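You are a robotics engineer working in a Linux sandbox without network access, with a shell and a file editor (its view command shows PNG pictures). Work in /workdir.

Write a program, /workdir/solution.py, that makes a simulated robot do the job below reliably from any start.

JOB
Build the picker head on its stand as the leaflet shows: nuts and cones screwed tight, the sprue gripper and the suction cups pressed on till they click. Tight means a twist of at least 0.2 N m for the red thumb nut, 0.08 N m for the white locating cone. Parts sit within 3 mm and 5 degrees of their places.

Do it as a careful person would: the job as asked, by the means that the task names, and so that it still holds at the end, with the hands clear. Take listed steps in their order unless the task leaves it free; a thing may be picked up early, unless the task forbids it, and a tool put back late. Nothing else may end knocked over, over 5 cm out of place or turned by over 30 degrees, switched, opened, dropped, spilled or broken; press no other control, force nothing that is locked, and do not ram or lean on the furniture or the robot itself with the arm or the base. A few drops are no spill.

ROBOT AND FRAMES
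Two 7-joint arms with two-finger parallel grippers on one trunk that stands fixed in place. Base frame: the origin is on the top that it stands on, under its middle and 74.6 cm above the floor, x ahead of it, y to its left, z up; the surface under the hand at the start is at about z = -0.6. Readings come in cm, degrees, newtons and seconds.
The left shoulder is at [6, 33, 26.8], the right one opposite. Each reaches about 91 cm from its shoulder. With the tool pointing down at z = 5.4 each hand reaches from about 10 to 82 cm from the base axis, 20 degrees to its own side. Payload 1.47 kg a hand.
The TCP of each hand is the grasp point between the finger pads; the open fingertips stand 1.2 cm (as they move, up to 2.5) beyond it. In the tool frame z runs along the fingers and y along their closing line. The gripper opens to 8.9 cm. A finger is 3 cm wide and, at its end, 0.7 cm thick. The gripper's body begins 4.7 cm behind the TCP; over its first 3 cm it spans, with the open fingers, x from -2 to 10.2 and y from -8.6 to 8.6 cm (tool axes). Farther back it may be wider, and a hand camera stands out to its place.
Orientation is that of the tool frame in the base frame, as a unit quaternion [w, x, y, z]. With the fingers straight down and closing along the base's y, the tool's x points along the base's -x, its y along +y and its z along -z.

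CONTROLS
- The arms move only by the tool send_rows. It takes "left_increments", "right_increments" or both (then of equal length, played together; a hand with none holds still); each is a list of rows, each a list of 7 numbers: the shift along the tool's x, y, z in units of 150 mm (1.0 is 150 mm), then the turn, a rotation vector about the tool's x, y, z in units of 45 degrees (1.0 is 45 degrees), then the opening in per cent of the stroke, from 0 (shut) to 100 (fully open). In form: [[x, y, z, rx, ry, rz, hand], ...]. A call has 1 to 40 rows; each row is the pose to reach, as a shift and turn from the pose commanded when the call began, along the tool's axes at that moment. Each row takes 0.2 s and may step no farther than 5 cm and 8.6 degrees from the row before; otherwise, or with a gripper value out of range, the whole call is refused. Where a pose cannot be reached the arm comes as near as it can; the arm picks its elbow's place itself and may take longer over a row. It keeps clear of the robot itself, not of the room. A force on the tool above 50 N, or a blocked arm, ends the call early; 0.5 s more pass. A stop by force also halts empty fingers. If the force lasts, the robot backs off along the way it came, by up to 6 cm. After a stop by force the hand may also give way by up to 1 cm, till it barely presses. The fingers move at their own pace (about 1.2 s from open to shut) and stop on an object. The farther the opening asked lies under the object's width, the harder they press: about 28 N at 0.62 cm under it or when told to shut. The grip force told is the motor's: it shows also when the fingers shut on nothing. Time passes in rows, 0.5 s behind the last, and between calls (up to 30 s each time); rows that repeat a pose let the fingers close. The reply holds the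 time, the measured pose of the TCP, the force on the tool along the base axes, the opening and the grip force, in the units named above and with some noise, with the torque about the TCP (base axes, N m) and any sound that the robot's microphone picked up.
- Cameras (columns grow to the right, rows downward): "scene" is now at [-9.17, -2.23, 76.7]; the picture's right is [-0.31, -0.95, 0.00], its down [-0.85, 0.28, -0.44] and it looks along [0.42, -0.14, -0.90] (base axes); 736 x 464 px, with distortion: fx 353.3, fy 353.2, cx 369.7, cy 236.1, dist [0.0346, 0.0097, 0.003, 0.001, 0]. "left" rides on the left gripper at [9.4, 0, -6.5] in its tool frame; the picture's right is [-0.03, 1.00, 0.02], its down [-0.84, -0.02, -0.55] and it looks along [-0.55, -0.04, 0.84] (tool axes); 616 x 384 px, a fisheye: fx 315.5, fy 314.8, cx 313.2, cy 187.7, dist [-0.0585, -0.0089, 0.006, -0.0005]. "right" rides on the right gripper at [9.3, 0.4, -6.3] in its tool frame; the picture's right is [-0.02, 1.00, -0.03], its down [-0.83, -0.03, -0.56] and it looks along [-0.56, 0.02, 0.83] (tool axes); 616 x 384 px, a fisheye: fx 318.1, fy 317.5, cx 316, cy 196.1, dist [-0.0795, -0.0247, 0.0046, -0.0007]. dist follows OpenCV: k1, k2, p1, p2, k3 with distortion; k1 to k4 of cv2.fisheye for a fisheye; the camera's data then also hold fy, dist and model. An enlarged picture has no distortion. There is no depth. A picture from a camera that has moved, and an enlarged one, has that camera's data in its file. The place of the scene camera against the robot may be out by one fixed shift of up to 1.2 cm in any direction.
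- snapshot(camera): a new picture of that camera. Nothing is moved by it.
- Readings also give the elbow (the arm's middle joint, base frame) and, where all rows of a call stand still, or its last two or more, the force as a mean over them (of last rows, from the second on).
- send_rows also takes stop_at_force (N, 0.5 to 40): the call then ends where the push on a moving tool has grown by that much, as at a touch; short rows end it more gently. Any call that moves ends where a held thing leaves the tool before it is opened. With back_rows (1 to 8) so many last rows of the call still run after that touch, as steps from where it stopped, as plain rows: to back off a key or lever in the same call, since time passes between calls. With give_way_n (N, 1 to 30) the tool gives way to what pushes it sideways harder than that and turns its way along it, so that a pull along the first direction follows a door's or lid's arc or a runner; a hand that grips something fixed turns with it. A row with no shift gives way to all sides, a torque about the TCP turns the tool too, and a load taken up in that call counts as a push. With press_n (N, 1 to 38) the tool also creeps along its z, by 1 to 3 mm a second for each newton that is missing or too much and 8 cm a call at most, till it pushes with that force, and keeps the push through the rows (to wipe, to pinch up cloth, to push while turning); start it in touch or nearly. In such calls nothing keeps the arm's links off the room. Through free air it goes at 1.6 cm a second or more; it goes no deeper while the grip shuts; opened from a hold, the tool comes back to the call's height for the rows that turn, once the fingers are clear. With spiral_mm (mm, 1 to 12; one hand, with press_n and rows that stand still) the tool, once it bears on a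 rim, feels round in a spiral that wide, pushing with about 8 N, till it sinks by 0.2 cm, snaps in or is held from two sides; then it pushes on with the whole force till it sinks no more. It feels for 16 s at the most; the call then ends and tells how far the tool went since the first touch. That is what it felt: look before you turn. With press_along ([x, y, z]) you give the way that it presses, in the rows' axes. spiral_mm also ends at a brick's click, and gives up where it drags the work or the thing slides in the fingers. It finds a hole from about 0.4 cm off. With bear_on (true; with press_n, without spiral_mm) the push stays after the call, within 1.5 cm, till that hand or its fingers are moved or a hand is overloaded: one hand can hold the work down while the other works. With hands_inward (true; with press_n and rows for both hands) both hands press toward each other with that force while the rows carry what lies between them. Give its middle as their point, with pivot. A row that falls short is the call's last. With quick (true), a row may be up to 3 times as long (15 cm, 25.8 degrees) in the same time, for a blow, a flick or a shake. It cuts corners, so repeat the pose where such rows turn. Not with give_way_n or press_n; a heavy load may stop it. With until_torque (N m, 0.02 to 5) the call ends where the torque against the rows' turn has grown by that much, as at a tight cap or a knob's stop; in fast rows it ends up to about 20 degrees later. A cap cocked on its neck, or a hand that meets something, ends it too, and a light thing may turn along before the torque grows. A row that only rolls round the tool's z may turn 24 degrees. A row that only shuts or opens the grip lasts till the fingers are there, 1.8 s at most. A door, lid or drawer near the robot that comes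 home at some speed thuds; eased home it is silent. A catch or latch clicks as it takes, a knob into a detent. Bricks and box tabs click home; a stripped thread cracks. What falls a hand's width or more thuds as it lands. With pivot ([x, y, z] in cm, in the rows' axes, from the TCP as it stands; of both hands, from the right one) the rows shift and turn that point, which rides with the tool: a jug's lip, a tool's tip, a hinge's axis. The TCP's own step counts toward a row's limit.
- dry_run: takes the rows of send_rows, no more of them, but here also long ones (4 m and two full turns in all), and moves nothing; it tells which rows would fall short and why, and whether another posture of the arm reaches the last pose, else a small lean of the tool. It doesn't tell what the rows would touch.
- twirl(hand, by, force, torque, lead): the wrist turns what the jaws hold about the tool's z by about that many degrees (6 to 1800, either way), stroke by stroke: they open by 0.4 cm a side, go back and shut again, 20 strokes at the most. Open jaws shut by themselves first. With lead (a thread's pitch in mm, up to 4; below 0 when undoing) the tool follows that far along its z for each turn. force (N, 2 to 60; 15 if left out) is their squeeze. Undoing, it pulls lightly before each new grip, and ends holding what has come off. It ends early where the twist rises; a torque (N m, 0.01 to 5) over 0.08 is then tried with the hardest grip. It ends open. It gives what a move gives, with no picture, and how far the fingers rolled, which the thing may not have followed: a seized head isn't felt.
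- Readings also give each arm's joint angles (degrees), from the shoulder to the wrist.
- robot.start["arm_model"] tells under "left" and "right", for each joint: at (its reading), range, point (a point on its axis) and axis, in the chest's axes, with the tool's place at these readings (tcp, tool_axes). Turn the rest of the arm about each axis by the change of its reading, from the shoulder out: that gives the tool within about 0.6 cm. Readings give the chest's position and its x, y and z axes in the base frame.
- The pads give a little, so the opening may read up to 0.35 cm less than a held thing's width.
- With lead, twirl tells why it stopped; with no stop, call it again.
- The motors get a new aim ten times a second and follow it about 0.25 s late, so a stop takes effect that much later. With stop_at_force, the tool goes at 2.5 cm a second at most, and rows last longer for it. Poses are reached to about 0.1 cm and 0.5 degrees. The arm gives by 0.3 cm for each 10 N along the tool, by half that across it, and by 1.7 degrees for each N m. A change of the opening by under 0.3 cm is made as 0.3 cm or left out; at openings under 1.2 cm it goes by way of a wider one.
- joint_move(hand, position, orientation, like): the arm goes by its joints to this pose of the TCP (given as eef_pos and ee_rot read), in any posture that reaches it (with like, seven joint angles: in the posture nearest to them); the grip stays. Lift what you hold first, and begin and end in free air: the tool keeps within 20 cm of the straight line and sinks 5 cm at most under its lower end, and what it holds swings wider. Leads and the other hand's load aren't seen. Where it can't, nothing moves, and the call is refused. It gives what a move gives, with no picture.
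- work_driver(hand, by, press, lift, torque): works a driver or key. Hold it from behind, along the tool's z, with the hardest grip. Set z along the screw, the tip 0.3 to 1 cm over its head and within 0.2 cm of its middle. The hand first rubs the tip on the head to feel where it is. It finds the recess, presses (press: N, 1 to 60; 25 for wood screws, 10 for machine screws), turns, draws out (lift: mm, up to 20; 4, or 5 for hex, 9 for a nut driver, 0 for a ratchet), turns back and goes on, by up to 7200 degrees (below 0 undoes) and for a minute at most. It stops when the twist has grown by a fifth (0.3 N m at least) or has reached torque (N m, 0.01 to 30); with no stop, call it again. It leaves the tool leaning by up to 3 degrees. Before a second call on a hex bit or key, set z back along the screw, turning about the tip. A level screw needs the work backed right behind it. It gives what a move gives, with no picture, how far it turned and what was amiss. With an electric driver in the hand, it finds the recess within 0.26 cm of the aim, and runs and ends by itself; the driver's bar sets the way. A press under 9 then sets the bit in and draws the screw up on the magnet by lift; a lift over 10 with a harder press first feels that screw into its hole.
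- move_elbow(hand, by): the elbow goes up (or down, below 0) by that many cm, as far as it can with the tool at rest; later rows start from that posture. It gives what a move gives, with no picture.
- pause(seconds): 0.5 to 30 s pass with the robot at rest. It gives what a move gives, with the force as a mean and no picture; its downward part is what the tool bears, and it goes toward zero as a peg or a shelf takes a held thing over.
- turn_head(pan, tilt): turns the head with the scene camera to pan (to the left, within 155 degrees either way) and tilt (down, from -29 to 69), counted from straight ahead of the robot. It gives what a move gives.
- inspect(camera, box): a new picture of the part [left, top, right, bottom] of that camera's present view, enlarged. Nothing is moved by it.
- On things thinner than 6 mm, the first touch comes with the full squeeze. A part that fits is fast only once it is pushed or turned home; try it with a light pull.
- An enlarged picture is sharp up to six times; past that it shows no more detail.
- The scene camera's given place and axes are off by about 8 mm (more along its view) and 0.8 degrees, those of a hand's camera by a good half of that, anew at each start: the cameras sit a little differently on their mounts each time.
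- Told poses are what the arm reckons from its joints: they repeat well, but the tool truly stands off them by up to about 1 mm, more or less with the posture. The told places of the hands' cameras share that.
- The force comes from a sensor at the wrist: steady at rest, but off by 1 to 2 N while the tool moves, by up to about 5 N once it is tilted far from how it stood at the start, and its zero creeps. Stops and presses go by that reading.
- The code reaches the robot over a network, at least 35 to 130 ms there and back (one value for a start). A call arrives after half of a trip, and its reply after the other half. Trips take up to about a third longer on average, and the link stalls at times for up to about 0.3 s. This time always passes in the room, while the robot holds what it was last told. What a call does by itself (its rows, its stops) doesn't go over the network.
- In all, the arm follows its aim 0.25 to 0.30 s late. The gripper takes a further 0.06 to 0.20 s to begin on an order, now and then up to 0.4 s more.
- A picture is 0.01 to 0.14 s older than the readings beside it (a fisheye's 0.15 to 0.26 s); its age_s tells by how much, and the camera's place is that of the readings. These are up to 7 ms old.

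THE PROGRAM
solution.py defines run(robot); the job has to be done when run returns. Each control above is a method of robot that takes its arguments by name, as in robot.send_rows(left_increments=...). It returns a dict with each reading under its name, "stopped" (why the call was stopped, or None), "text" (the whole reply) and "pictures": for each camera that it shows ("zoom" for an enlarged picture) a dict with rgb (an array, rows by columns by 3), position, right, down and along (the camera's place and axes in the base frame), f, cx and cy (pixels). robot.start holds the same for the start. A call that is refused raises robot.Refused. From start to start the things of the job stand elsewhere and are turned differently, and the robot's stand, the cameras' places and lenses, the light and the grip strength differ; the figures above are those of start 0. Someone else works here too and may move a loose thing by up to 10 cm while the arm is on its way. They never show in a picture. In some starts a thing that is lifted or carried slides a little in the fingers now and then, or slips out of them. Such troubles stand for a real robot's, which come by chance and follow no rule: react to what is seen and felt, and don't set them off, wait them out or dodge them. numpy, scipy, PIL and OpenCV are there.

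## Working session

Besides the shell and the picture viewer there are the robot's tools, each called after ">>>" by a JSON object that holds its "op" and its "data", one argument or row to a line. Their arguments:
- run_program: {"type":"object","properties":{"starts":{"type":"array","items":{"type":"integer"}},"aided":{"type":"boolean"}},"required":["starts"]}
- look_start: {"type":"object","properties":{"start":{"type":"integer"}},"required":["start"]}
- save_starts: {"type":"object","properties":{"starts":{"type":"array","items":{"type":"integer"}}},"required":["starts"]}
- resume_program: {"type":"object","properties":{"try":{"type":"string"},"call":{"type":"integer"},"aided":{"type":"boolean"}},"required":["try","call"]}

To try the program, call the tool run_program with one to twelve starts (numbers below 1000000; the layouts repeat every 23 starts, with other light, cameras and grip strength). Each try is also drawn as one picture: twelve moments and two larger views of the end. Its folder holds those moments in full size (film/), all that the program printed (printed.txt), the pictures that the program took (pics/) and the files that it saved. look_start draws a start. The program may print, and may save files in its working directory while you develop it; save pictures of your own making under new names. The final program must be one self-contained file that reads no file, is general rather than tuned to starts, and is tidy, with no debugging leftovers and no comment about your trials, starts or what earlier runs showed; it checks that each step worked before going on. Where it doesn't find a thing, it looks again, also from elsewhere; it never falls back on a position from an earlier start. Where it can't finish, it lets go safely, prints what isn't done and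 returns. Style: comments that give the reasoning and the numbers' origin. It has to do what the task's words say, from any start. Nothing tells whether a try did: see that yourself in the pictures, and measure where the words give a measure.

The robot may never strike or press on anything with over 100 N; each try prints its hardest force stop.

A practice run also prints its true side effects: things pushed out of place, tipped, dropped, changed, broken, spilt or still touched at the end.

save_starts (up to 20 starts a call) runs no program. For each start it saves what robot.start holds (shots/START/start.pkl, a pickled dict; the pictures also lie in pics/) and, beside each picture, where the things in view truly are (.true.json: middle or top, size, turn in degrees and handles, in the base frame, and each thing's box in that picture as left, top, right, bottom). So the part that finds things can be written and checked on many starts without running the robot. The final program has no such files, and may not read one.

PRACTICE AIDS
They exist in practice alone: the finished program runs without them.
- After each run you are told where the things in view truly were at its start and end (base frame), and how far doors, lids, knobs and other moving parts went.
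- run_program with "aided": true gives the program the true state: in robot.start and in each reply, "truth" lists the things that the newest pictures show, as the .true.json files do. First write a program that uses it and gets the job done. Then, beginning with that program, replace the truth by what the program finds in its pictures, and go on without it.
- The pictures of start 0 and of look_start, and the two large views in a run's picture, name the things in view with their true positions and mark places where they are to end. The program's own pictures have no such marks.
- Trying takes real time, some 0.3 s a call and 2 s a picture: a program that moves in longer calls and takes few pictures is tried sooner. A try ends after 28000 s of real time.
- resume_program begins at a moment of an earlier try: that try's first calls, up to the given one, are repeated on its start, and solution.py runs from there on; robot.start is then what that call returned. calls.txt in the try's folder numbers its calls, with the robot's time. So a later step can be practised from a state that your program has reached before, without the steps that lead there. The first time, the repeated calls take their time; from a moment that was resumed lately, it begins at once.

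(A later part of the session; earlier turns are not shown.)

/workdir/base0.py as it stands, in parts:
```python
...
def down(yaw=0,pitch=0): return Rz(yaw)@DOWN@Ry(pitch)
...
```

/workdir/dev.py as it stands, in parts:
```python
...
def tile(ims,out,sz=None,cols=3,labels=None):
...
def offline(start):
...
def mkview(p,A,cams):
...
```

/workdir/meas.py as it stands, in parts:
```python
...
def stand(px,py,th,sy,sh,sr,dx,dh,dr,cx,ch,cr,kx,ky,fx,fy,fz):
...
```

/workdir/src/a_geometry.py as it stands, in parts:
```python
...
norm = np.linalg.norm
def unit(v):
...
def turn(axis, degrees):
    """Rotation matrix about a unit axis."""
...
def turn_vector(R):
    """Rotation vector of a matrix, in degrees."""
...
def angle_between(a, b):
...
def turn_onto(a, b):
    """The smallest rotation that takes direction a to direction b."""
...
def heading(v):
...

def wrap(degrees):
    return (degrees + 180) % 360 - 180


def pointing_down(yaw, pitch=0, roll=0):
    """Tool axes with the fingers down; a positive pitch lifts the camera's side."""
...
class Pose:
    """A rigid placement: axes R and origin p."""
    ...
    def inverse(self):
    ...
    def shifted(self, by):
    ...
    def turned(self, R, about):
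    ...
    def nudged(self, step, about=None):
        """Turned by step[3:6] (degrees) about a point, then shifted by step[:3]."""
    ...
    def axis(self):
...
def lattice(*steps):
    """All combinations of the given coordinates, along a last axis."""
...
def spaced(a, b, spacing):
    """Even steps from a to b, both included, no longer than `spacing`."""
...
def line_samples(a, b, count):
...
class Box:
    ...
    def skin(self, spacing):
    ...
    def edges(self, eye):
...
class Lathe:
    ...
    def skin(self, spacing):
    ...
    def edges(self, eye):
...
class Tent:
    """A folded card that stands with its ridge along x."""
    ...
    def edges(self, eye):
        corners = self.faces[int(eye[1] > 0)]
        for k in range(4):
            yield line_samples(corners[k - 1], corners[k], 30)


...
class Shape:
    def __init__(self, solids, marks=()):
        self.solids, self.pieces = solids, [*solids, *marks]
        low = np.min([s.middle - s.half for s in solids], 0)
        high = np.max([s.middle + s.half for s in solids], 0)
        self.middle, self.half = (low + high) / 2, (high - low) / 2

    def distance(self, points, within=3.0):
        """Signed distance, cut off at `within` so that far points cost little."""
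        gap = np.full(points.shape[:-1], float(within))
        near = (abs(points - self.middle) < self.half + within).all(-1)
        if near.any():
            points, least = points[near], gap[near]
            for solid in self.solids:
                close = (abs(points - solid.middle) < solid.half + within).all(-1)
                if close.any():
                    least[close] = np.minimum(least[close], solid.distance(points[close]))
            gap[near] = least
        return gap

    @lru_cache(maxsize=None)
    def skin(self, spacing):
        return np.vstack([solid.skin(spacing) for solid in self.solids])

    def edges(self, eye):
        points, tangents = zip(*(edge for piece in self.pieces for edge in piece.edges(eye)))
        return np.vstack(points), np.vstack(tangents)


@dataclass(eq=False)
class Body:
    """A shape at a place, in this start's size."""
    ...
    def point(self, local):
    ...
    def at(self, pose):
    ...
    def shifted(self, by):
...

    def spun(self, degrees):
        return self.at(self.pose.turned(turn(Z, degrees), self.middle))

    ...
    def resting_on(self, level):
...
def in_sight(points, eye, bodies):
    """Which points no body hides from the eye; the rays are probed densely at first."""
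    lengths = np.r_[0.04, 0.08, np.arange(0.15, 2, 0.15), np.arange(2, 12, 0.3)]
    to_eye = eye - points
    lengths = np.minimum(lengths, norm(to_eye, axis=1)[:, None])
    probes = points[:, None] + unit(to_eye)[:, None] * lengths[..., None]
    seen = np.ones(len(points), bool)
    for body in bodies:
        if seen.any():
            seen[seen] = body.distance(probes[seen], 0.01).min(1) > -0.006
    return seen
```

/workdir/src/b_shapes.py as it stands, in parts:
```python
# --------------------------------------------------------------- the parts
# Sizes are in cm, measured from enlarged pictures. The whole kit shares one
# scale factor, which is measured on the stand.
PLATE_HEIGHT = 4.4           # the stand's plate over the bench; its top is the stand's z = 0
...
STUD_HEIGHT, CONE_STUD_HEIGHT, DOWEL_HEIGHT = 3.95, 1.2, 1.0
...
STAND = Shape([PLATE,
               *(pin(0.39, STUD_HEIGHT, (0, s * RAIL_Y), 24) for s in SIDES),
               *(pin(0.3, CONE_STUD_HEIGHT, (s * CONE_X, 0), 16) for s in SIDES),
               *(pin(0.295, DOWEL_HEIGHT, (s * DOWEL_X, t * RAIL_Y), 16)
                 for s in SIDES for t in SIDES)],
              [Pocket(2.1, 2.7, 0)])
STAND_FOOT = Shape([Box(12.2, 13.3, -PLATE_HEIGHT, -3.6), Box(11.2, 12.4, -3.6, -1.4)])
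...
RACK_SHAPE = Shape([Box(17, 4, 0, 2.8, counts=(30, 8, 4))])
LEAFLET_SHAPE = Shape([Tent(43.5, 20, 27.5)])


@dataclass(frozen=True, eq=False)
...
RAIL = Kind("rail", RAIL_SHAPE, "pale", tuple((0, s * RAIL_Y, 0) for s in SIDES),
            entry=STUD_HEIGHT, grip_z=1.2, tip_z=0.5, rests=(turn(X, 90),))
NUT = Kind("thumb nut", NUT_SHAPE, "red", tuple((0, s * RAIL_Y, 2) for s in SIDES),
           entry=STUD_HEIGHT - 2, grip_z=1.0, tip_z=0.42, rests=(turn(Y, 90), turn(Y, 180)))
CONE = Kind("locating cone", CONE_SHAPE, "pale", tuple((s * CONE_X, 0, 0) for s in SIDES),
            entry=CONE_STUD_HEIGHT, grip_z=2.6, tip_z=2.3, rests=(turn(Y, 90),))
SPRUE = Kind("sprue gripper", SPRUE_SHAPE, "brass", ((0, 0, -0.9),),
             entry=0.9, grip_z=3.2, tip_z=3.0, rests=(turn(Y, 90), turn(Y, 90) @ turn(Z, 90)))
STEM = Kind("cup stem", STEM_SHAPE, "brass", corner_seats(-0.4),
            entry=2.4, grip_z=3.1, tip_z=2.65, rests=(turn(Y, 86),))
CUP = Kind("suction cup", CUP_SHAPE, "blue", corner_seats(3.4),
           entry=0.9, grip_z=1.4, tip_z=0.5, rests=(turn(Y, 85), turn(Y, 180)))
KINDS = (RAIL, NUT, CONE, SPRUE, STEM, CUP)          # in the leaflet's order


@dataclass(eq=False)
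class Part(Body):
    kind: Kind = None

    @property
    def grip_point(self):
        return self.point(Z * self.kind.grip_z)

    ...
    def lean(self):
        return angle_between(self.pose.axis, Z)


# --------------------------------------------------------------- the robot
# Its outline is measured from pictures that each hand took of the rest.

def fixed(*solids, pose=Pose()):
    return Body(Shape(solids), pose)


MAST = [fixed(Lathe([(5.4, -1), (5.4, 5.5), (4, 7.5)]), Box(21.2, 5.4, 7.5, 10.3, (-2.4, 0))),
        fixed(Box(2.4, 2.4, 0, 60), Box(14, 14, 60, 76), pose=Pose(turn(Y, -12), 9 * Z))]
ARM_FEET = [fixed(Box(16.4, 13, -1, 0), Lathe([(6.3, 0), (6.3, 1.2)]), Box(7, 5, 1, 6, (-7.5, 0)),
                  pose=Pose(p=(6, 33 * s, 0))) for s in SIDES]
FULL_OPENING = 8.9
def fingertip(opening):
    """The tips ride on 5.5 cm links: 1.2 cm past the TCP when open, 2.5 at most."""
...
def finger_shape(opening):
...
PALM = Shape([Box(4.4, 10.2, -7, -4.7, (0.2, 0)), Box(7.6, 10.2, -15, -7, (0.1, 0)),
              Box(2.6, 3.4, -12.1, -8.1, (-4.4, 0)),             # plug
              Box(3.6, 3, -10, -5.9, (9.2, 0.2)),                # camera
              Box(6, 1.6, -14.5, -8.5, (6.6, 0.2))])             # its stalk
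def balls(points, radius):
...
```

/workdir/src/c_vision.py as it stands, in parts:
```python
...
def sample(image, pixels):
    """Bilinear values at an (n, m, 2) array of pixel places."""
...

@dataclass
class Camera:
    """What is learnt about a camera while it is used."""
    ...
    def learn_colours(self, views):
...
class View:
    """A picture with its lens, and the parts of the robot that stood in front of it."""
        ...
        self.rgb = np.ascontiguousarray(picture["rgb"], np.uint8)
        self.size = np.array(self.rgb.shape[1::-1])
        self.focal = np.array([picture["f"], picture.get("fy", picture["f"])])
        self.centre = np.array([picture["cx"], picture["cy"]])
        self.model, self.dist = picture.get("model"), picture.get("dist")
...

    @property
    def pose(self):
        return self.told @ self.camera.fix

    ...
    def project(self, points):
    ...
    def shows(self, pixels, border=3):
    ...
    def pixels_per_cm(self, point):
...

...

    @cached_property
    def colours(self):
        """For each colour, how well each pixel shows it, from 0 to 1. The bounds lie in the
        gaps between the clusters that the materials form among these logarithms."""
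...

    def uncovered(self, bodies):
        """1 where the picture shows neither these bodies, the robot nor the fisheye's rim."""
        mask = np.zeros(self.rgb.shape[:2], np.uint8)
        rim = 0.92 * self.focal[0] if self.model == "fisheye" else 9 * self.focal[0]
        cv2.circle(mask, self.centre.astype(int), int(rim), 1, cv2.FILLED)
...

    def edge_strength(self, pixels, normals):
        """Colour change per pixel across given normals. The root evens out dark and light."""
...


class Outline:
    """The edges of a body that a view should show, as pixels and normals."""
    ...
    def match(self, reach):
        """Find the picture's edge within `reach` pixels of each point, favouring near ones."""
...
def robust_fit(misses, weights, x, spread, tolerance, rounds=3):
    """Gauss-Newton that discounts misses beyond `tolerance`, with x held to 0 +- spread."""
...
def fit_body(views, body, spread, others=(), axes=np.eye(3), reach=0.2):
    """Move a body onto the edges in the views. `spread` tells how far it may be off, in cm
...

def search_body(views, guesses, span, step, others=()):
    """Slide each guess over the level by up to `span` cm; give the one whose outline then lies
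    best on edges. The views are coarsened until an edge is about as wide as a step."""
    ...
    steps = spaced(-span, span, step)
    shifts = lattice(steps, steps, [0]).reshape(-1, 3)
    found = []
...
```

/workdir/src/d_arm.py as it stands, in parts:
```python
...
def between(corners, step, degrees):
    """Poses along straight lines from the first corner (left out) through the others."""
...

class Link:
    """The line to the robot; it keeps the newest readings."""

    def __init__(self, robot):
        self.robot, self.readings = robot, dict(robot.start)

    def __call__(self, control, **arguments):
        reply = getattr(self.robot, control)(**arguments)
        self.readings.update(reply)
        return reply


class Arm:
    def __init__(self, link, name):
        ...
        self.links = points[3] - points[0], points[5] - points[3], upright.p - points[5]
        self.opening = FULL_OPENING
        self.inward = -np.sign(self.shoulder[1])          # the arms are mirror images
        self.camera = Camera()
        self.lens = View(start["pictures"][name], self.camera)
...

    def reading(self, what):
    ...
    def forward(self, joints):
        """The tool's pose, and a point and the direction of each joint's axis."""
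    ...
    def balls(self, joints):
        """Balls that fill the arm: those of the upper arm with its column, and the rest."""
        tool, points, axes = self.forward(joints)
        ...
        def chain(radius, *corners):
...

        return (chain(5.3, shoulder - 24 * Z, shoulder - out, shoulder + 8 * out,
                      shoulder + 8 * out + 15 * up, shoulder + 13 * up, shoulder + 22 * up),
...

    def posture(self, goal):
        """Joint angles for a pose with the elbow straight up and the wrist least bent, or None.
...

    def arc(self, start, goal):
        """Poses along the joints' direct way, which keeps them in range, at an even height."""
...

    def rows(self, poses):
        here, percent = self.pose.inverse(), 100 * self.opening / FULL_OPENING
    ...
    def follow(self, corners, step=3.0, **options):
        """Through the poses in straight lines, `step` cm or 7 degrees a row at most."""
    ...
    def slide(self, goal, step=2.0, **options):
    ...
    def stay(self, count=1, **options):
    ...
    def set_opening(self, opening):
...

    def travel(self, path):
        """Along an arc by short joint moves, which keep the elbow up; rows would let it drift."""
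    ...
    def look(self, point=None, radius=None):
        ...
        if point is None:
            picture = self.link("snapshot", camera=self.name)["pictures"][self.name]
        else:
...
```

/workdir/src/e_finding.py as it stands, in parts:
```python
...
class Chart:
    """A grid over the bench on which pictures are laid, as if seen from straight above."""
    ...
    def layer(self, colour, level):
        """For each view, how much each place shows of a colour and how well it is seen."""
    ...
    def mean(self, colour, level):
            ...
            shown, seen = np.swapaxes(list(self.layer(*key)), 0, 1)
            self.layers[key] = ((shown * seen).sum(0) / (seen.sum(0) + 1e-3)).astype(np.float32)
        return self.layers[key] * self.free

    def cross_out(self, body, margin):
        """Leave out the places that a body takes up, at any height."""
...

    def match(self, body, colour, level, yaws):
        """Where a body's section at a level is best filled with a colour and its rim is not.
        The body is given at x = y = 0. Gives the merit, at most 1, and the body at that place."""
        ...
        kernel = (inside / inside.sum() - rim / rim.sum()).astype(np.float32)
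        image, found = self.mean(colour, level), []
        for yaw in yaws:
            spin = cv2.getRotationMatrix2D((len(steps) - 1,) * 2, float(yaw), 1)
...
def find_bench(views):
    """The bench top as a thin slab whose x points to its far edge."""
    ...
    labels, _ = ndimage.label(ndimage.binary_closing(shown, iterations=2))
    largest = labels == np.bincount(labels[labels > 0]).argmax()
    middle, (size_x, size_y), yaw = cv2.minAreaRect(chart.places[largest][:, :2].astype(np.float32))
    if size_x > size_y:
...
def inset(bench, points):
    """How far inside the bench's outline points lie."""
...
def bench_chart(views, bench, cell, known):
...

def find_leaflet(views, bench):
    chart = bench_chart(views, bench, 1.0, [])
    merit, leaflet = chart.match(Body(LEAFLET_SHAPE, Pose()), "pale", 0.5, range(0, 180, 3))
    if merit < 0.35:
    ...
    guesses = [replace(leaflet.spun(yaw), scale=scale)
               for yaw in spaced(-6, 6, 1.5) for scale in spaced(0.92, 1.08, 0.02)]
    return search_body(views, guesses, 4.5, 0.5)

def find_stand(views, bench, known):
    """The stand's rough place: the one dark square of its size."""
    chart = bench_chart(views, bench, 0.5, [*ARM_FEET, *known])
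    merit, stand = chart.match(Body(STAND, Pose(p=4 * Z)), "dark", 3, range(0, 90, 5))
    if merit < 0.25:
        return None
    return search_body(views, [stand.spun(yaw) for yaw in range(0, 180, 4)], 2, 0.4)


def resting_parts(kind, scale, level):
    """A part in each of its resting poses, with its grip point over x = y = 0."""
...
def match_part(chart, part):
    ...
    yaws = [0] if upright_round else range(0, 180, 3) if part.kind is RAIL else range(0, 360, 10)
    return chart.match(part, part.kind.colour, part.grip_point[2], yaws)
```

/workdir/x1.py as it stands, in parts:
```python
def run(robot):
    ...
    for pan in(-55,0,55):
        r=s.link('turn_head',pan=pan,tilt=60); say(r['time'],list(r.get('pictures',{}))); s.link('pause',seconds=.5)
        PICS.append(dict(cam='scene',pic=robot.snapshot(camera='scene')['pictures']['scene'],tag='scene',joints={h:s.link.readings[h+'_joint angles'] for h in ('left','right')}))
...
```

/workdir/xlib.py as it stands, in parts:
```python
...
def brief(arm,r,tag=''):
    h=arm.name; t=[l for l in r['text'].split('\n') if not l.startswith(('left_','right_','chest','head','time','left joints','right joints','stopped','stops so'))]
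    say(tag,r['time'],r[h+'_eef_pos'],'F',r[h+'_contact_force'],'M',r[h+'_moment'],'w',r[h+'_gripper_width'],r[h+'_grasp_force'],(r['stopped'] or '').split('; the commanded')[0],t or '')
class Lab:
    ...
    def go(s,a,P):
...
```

View /workdir/tmp/a.png

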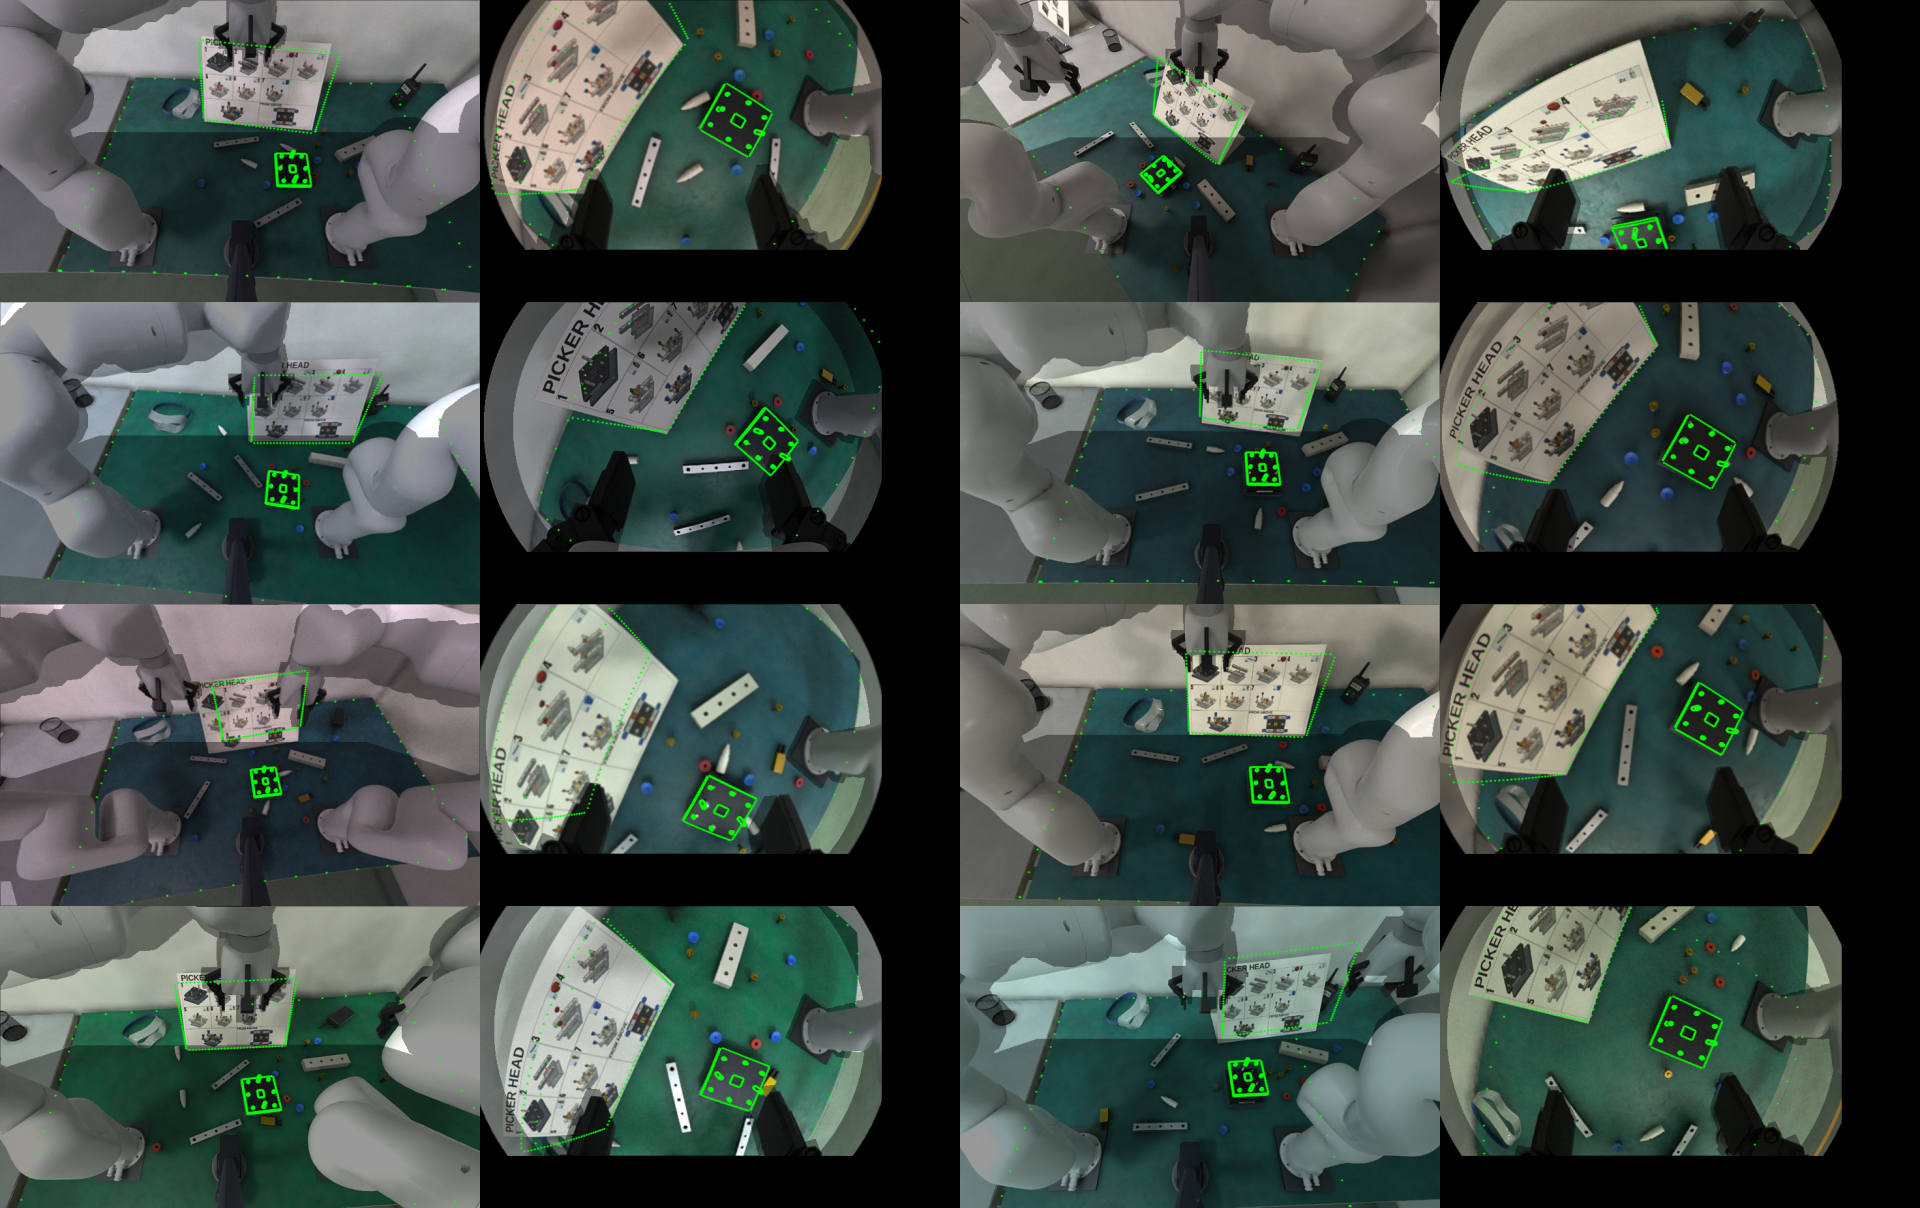

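```bash
cd /workdir && python3 - <<'E'
p='src/c_vision.py'; s=open(p).read()
s=s.replace('''    def uncovered(self, bodies):''','''    def only(self, colour):
        """The same view, white where it shows a colour and black elsewhere."""
        rgb = np.dstack([255 * (cv2.blur(self.colours[colour], (3, 3)) > 0.4)] * 3)
        return View({**self.picture, "rgb": rgb}, self.camera, self.own_bodies, self.own_balls)

    def uncovered(self, bodies):''')
open(p,'w').write(s)
p='src/e_finding.py'; s=open(p).read()
s=s.replace('''    def cross_out(self''','''    def hidden(self, level):
        """The places at a level through which no picture shows the bench."""
        shown, seen = np.swapaxes(list(self.layer("bench", level)), 0, 1)
        seen = seen > 0.01
        return seen.any(0) & ~(seen & (shown > 0.3)).any(0) & self.free

    def cross_out(self''')
s=s.replace('''    def match(self, body, colour, level, yaws):
        """Where a body's section at a level is best filled with a colour and its rim is not.''','''    def match(self, body, image, level, yaws):
        """Where a layer best fills a body's section at a level and leaves its rim empty.''')
s=s.replace("        image, found = self.mean(colour, level), []\n","        image, found = image.astype(np.float32), []\n")
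s=s.replace('''((shown * seen).sum(0) / (seen.sum(0) + 1e-3)).astype(np.float32)''','''(shown * seen).sum(0) / (seen.sum(0) + 1e-3)''')
s=s.replace('''    largest = labels == np.bincount(labels[labels > 0]).argmax()
''','''    large = (labels > 0) & (np.bincount(labels.ravel())[labels] > 120)
''').replace("chart.places[largest]","chart.places[large]")
s=s.replace('''chart.match(Body(LEAFLET_SHAPE, Pose()), "pale", 0.5, range(0, 180, 3))''','''chart.match(Body(LEAFLET_SHAPE, Pose()), chart.hidden(0), 0.1, range(0, 180, 2))''')
s=s.replace('''for yaw in spaced(-6, 6, 1.5) for scale in spaced(0.92, 1.08, 0.02)]
    return search_body(views, guesses, 4.5, 0.5)''','''for yaw in spaced(-4.5, 4.5, 1.5) for scale in spaced(0.92, 1.08, 0.02)]
    views = [view.only("bench") for view in views]
    leaflet = search_body(views, guesses, 4.5, 0.5)
    return fit_body(views, leaflet, [1, 1, 0.01, 0.01, 0.01, 2], reach=0.8)[0]''')
s=s.replace('''"dark", 3, range''','''chart.mean("dark", 3.5), 3.5, range''')
s=s.replace('''    return search_body(views, [stand.spun(yaw) for yaw in range(0, 180, 4)], 2, 0.4)''','''    guesses = [stand.spun(quarter + yaw) for quarter in (0, 90) for yaw in range(-15, 16, 3)]
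    return search_body(views, guesses, 2, 0.4)''')
s=s.replace('''    return chart.match(part, part.kind.colour, part.grip_point[2], yaws)''','''    level = part.grip_point[2]
    return chart.match(part, chart.mean(part.kind.colour, level), level, yaws)''')
open(p,'w').write(s)
E
cat > tmp/p1.py <<'E'
exec(open('/workdir/dev.py').read())
ims=[]
for s in (0,2,4,5,6,9,10,11):
    A=offline(s); cams={h:Camera() for h in('left','right','scene')}
    P=[p for p in pickle.load(open(f'runs/009_start{s}/pics.pkl','rb'))+pickle.load(open(f'runs/011_start{s}/pics.pkl','rb')) if p['tag'] in('survey','scene')]
    V=[mkview(p,A,cams) for p in P]
    for h,c in cams.items(): c.learn_colours([v for v in V if v.camera is c])
    t0=time.time(); bench=find_bench(V[8:]); b2=find_bench(V); t1=time.time(); leaf=find_leaflet(V[:8],bench); t2=time.time(); st=find_stand(V[:8],bench,[leaf]); t3=time.time()
    T={t['name']+str(t['centre']):t for p in P[:8] for t in p['truth']}.values()
    tl=[t for t in T if 'leaf' in t['name']][0]
    print(s,'bench',bench.pose.p[:2].round(),2*bench.shape.half[:2].round(),round(heading(bench.pose.R[:,0]),1),b2.pose.p[:2].round(),2*b2.shape.half[:2].round(),'leaf',(leaf.pose.p[:2]-tl['centre'][:2]).round(1),round(wrap(2*(heading(leaf.pose.R[:,0])-tl['yaw']))/2,1),round(leaf.scale*43.5-tl['size'][0],1),'stand',st.pose.p.round(1),round(heading(st.pose.R[:,0])),np.diff([t0,t1,t2,t3]).round(1))
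    print('   ',[(t['name'][-5:],t['size']) for t in T if t['name'].split()[-1] in('rack','radio','goggles','rail')][1:])
    ch=bench_chart(V[:8],b2,.25,[leaf,st]); 
    im=np.dstack([ch.mean('blue',1),ch.mean('brass',1.5),ch.mean('red',.5)+ch.mean('brass',1.5)])+ch.mean('pale',.5)[...,None]+ch.hidden(-.5)[...,None]*np.array([0,.3,0])+~ch.free[...,None]*.15
    ims.append((np.clip(im,0,1)*255).astype(np.uint8)[::-1,::-1][-400:,:620])
tile(ims,'tmp/a.png',None,3)
E
python3 tmp/p1.py
```

```text
0 bench [ 35. -19.] [ 82. 142.] -2.3 [ 35. -19.] [ 80. 142.] leaf [0.8 2.7] -0.1 2.5 stand [ 28.  -18.2   4. ] 88 [0.3 1.  2. ]
    [(' rail', [17.7, 2.2, 2.0]), (' rack', [17.1, 4.0, 2.8]), ('ggles', [15.6, 15.1, 7.2])]
2 bench [31.  9.] [ 82. 140.] -45.0 [30. 10.] [ 82. 142.] leaf [-0.5  0.2] -1.1 -0.4 stand [26.  14.9  4. ] 45 [0.3 1.5 1.9]
    [(' rail', [18.6, 2.3, 2.1]), (' rack', [18.0, 4.2, 3.0]), ('radio', [6.2, 3.7, 19.2])]
4 bench [ 26. -17.] [ 82. 142.] -5.2 [ 26. -17.] [ 80. 142.] leaf [-0.8 -0.4] 1.0 -1.5 stand [ 19.8 -16.    4. ] 84 [0.3 1.3 2. ]
    [(' rail', [16.3, 2.0, 1.8]), (' rack', [15.7, 3.7, 2.6]), ('ggles', [16.8, 16.2, 7.8])]
5 bench [ 31. -18.] [ 78. 136.] 0.0 [ 31. -18.] [ 78. 140.] leaf [0.3 0.9] -0.7 -0.6 stand [ 27.4 -18.    4. ] 91 [0.2 1.  1.9]
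    [(' rail', [18.8, 2.4, 2.1]), (' rack', [18.2, 4.3, 3.0]), ('ggles', [16.3, 15.7, 7.5])]
6 bench [29. -7.] [ 82. 144.] 6.6 [29. -6.] [ 82. 142.] leaf [-0.2  0.1] -0.7 -1.1 stand [23.1 -7.4  4. ] 97 [0.2 1.2 1.9]
    [(' rail', [17.0, 2.1, 1.9]), ('ggles', [17.1, 16.5, 7.9]), (' rack', [16.4, 3.9, 2.7])]
9 bench [ 30. -21.] [ 82. 142.] -1.2 [ 30. -21.] [ 82. 140.] leaf [ 0.5 -0.2] -0.7 2.2 stand [ 24.2 -21.    4. ] 88 [0.2 1.  1.8]
    [(' rail', [18.0, 2.3, 2.0]), (' rack', [17.4, 4.1, 2.9])]
10 bench [29. -9.] [ 80. 140.] 5.8 [ 29. -10.] [ 80. 142.] leaf [-0.2  0.4] -0.5 -0.7 stand [ 23.1 -10.9   4. ] 94 [0.2 1.2 1.8]
    [(' rail', [17.6, 2.2, 2.0]), (' rack', [17.0, 4.0, 2.8]), ('ggles', [15.9, 15.4, 7.4])]
11 bench [ 30. -15.] [ 80. 138.] 3.0 [ 32. -18.] [ 80. 142.] leaf [-0.3  0.2] 0.0 0.3 stand [ 27.6 -18.1   4. ] 94 [0.2 0.8 2. ]
    [(' rail', [17.1, 2.1, 1.9]), (' rack', [16.5, 3.9, 2.7]), ('ggles', [17.3, 16.7, 8.0])]
```

View /workdir/tmp/a.png

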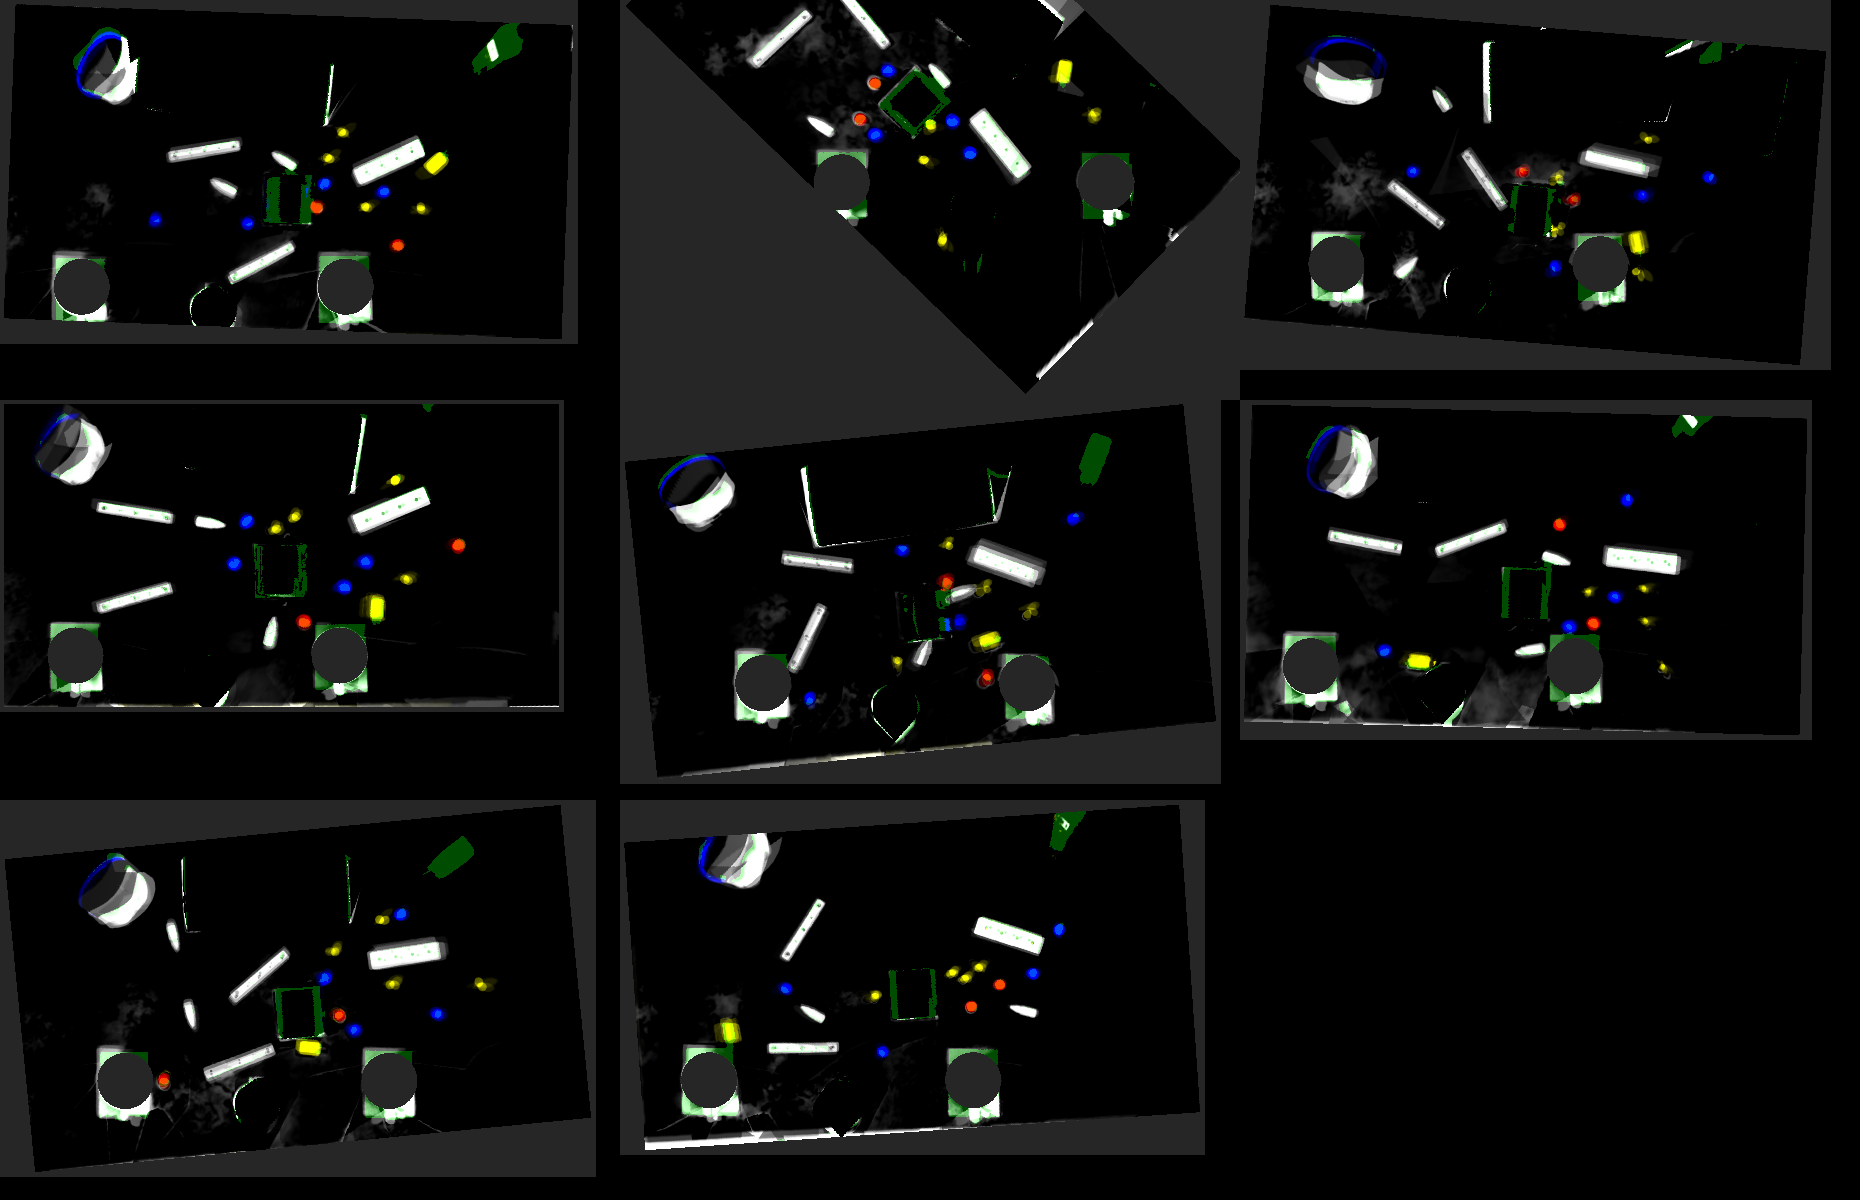

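```bash
cd /workdir && python3 - <<'E'
p='src/a_geometry.py'; s=open(p).read()
s=s.replace('''        corners = self.faces[int(eye[1] > 0)]
        for k in range(4):
            yield line_samples(corners[k - 1], corners[k], 30)''','''        for corners, k in itertools.product(self.faces, range(3)):
            yield line_samples(corners[k - 1], corners[k], 30)''')
s=s.replace('''    def spun(self, degrees):
        return self.at(self.pose.turned(turn(Z, degrees), self.middle))''','''    def moved(self, by):
        return self.at(by @ self.pose)

    def spun(self, degrees, axis=Z):
        return self.at(self.pose.turned(turn(axis, degrees), self.middle))''')
s=s.replace('''def wrap(degrees):''','''def toward(degrees):
    return turn(Z, degrees) @ X


def level_distance(a, b):
    return norm((a - b)[..., :2], axis=-1)


def wrap(degrees):''')
s=s.replace('''    @property
    def middle(self):
        return self.point''','''    @cached_property
    def middle(self):
        return self.point''').replace('''    @property
    def radius(self):''','''    @cached_property
    def radius(self):''')
s=s.replace('''    for body in bodies:
        if seen.any():
''','''    for body in bodies:
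        if seen.any() and norm(points - body.middle, axis=1).min() < body.radius + 12:
''')
open(p,'w').write(s)

p='src/c_vision.py'; s=open(p).read()
s=s.replace('''def search_body(views, guesses, span, step, others=()):
    """Slide each guess over the level by up to `span` cm; give the one whose outline then lies''','''def search_body(views, guesses, span, step, others=(), plane=(X, Y)):
    """Slide each guess in a plane by up to `span` cm; give the one whose outline then lies''')
s=s.replace("shifts = lattice(steps, steps, [0]).reshape(-1, 3)","shifts = lattice(steps, steps).reshape(-1, 2) @ np.array(plane)")
s=s.replace("rim = 0.92 * self.focal[0]","rim = 0.93 * self.focal[0]")
open(p,'w').write(s)

p='src/b_shapes.py'; s=open(p).read()
s=s.replace("entry=CONE_STUD_HEIGHT, grip_z=2.6","entry=CONE_STUD_HEIGHT, grip_z=2.8")
s=s[:s.index("@lru_cache(maxsize=None)\ndef hand_balls")]+'''@lru_cache(maxsize=None)
def hand_balls(opening):
    """Points on the fingers and on the rest of the hand, each with the gap that it must keep.
    The fingers are placed after a close look, so that 1.4 mm will do for them."""
    fingers = finger_shape(opening).solids
    return (np.vstack([balls(solid.skin(0.55), 0.14) for solid in fingers[:4]]),
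            np.vstack([*(balls(solid.skin(1.3), 0.6) for solid in fingers[4:]),
                       balls(PALM.skin(1.6), 0.7)]))
'''
open(p,'w').write(s)

p='src/d_arm.py'; s=open(p).read()
s=s.replace('''class Link:
    """The line to the robot; it keeps the newest readings."""

    def __init__(self, robot):
        self.robot, self.readings = robot, dict(robot.start)

    def __call__(self, control, **arguments):
        reply = getattr(self.robot, control)(**arguments)
        self.readings.update(reply)
        return reply
''','''class Trouble(Exception):
    """A step did not go as planned. With `look_again`, things may lie elsewhere now."""

    def __init__(self, what, look_again=True):
        super().__init__(what)
        self.look_again = look_again


class Link:
    """The line to the robot; it keeps the newest readings and counts the clicks heard."""

    def __init__(self, robot):
        self.robot, self.readings, self.clicks = robot, dict(robot.start), 0

    def __call__(self, control, **arguments):
        reply = getattr(self.robot, control)(**arguments)
        self.readings.update(reply)
        self.clicks += any(line.startswith("heard") and ("snap" in line or "click" in line)
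                           for line in reply["text"].splitlines())
        return reply
''')
s=s.replace('''        self.opening = FULL_OPENING
''','''        self.opening = FULL_OPENING
        self.load = None                                  # the part held, in the tool's frame
''')
s=s.replace('''"""Balls that fill the arm: those of the upper arm with its column, and the rest."""''','''"""Balls that fill the arm: its column, its upper arm, its forearm and its wrist."""''')
a=s.index("        return (chain(5.3"); b=s.index("    def posture")
s=s[:a]+'''        return (chain(5, shoulder - 24 * Z, shoulder),
                chain(5.3, shoulder - out, shoulder + 8 * out, shoulder + 8 * out + 15 * up,
                      shoulder + 13 * up, shoulder + 22 * up),
                chain(4.9, elbow - 2 * across, elbow + 7 * across, wrist + 6 * across - 24 * on,
                      wrist - 20 * on, wrist - 10 * on),
                chain(4.2, wrist - 8 * on, wrist + 4 * axes[5], wrist - 4 * axes[5], wrist,
                      tool(-25 * Z), tool(-17 * Z)))

'''+s[b:]
a=s.index("    def arc("); b=s.index("    def rows(")
s=s[:a]+'''    def perch(self, bearing, reach, height, yaw=0):
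        """A pose with the fingers down, by its bearing and its reach from this arm's column."""
        return Pose(pointing_down(bearing + yaw),
                    [*(self.shoulder + reach * toward(bearing))[:2], height])

'''+s[b:]
a=s.index("    def travel(")
s=s[:a]+'''    def swing(self, joints):
        """Straight through the joints' space, in legs so short that the robot takes no detour.
        Rows would let the elbow drift, so they serve only where a leg is refused."""
        start = self.joints
        count = int(abs(joints - start)[:6].max() / 45) + 1
        for leg in np.linspace(start, joints, 6 * count + 1)[1:].reshape(count, 6, 7):
            poses = [self.forward(step)[0] for step in leg]
            x, y, z, w = Rotation.from_matrix(poses[-1].R).as_quat().tolist()
            try:
                reply = self.link("joint_move", hand=self.name, position=poses[-1].p.tolist(),
                                  orientation=[w, x, y, z], like=leg[-1].tolist())
            except self.link.robot.Refused:
                reply = self.follow(poses)
            self.check_arrival(reply, poses[-1])

    def glide(self, goal, step=2.0):
        """A straight move through free air."""
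        self.check_arrival(self.slide(goal, step), goal)

    def check_arrival(self, reply, goal):
        self.check_grip()
        if reply["stopped"] or norm(self.pose.p - goal.p) > 1:
            raise Trouble(f"the {self.name} arm was held up", look_again=bool(reply["stopped"]))

    def check_grip(self):
        """Fingers that have lost their part reach the opening asked and stop pressing."""
        if self.load and self.reading("grasp_force") < 2:
            name, self.load = self.load.kind.name, None
            raise Trouble(f"the {name} left the fingers")

    def can_follow(self, corners):
        """The robot's own word on a straight way, by its model of itself."""
        rows = self.rows(between([self.pose, *corners], 3, 20))
        reply = self.link("dry_run", **{f"{self.name}_increments": rows})
        return "would fall short" not in reply["text"]

    def picture(self, point=None, radius=None):
        """A picture from this hand, enlarged to a ball about a point if one is given."""
        if point is None:
            return self.link("snapshot", camera=self.name)["pictures"][self.name]
        local = (self.pose @ self.mount @ self.camera.fix).local(point)
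        half = np.clip(self.lens.focal[0] * np.arctan(radius / norm(local)), 40, 190)
        middle = np.clip(self.lens.pixels(local), half, self.lens.size - half)
        box = np.r_[middle - half, middle + half].astype(int).tolist()
        return self.link("inspect", camera=self.name, box=box)["pictures"]["zoom"]
'''
open(p,'w').write(s)

p='src/e_finding.py'; s=open(p).read()
a=s.index("def resting_parts")
s=s[:a]+'''def sight_stand(view, stand, quarters):
    """The stand as one close picture shows it: its place, and its outline on the edges there."""
    fits = []
    for quarter in quarters:
        guesses = [replace(stand.spun(quarter + yaw), scale=stand.scale * factor)
                   for yaw in spaced(-3, 3, 1.5) for factor in spaced(0.88, 1.12, 0.03)]
        body = search_body([view], guesses, 1.8, 0.2)
        fits.append(fit_body([view], body, [1, 1, 1, 1.5, 1.5, 2], reach=0.3))
    body, share = max(fits, key=lambda fit: fit[1])
    return (body, Outline(view, body, view.own_bodies).match(3)) if share > 0.35 else (stand, None)


def adjust_cameras(outlines, stand, cameras, top=None):
    """Fit the stand's place and size and the cameras' seats to all outlines at once. Each
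    picture may have been taken 0.5 mm off its told place. `top` is the plate's felt height."""
    def unpack(x):
        pose = Pose(turn(Z, heading(stand.pose.R[:, 0]) + x[3]), start + x[:3])
        fixes = [Pose().nudged(step) for step in x[5:17].reshape(2, 6)]
        return Body(STAND, pose, 1 + x[4]), fixes, x[17:].reshape(-1, 3)

    def misses(x):
        body, fixes, slips = unpack(x)
        return np.concatenate([
            o.misses(body, (o.view.told @ fixes[cameras.index(o.view.camera)]).shifted(slip))
            for o, slip in zip(outlines, slips)])

    start = np.array([*stand.pose.p[:2], stand.pose.p[2] if top is None else top])
    spread = np.r_[2, 2, 1 if top is None else 0.02, 3, 0.1, [0.5] * 12, [0.05] * 3 * len(outlines)]
    x, weights = np.zeros(len(spread)), np.concatenate([o.weights for o in outlines]) / 10
    for tolerance in (100, 30, 10, 3, 1.5, 1):
        x = robust_fit(misses, weights * tolerance ** 2, x, spread, tolerance)
    stand, fixes, _ = unpack(x)
    for camera, fix in zip(cameras, fixes):
        camera.fix = fix
    return stand


def resting_parts(kind, scale, level):
    """A part in each of its resting poses, with its grip point over x = y = 0."""
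    for R in (np.eye(3), *kind.rests):
        part = Part(kind.shape, Pose(R), scale, kind)
        yield part.shifted(-part.grip_point).resting_on(level)


def match_part(chart, part):
    yaws = [0] if part.spins_freely else range(0, 180, 3) if part.kind is RAIL else range(0, 360, 10)
    level = part.grip_point[2]
    return chart.match(part, chart.mean(part.kind.colour, level), level, yaws)


def fit_resting(views, part, span, others):
    """A resting part's exact place and the share of its outline seen, from a rough place."""
    step = max(0.1, 1.2 / max(view.pixels_per_cm(part.middle) for view in views))
    swing = np.degrees(0.7 / part.radius)
    yaws = [0] if part.spins_freely else spaced(-swing, swing, swing / 3)
    fits = []
    for end in (0, 180) if 45 < part.lean < 135 and part.kind is not RAIL else (0,):
        about = part.point(part.shape.solids[0].middle)
        guesses = [part.at(part.pose.turned(turn(Z, end + yaw), about)) for yaw in yaws]
        body = search_body(views, guesses, span, step, others)
        spread = [0.3, 0.3, 0.02, 0.05, 0.05, 0.01 if part.spins_freely else 4]
        fits.append(fit_body(views, body, spread, others, reach=2 * step))
    return max(fits, key=lambda fit: fit[1])


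def best_views(views, body, others, count=3):
    """The views that show the most of a body, and from nearest."""
    def worth(view):
        points = body.skin(1.5)
        seen = view.shows(view.project(points)) & in_sight(points, view.pose.p, others)
        return seen.mean() * view.pixels_per_cm(body.middle) * sample(
            view.unhidden, view.project(points)[None]).mean()

    return sorted(views, key=worth)[-count:]


def pick_out(chart, kind, scale, level, others):
    """The most likely part of a kind on a chart and how sure it is, from colour and edges."""
    matches = [match_part(chart, part) for part in resting_parts(kind, scale, level)]
    best, found = max(merit for merit, _ in matches), [(0, None)]
    for merit, part in matches:
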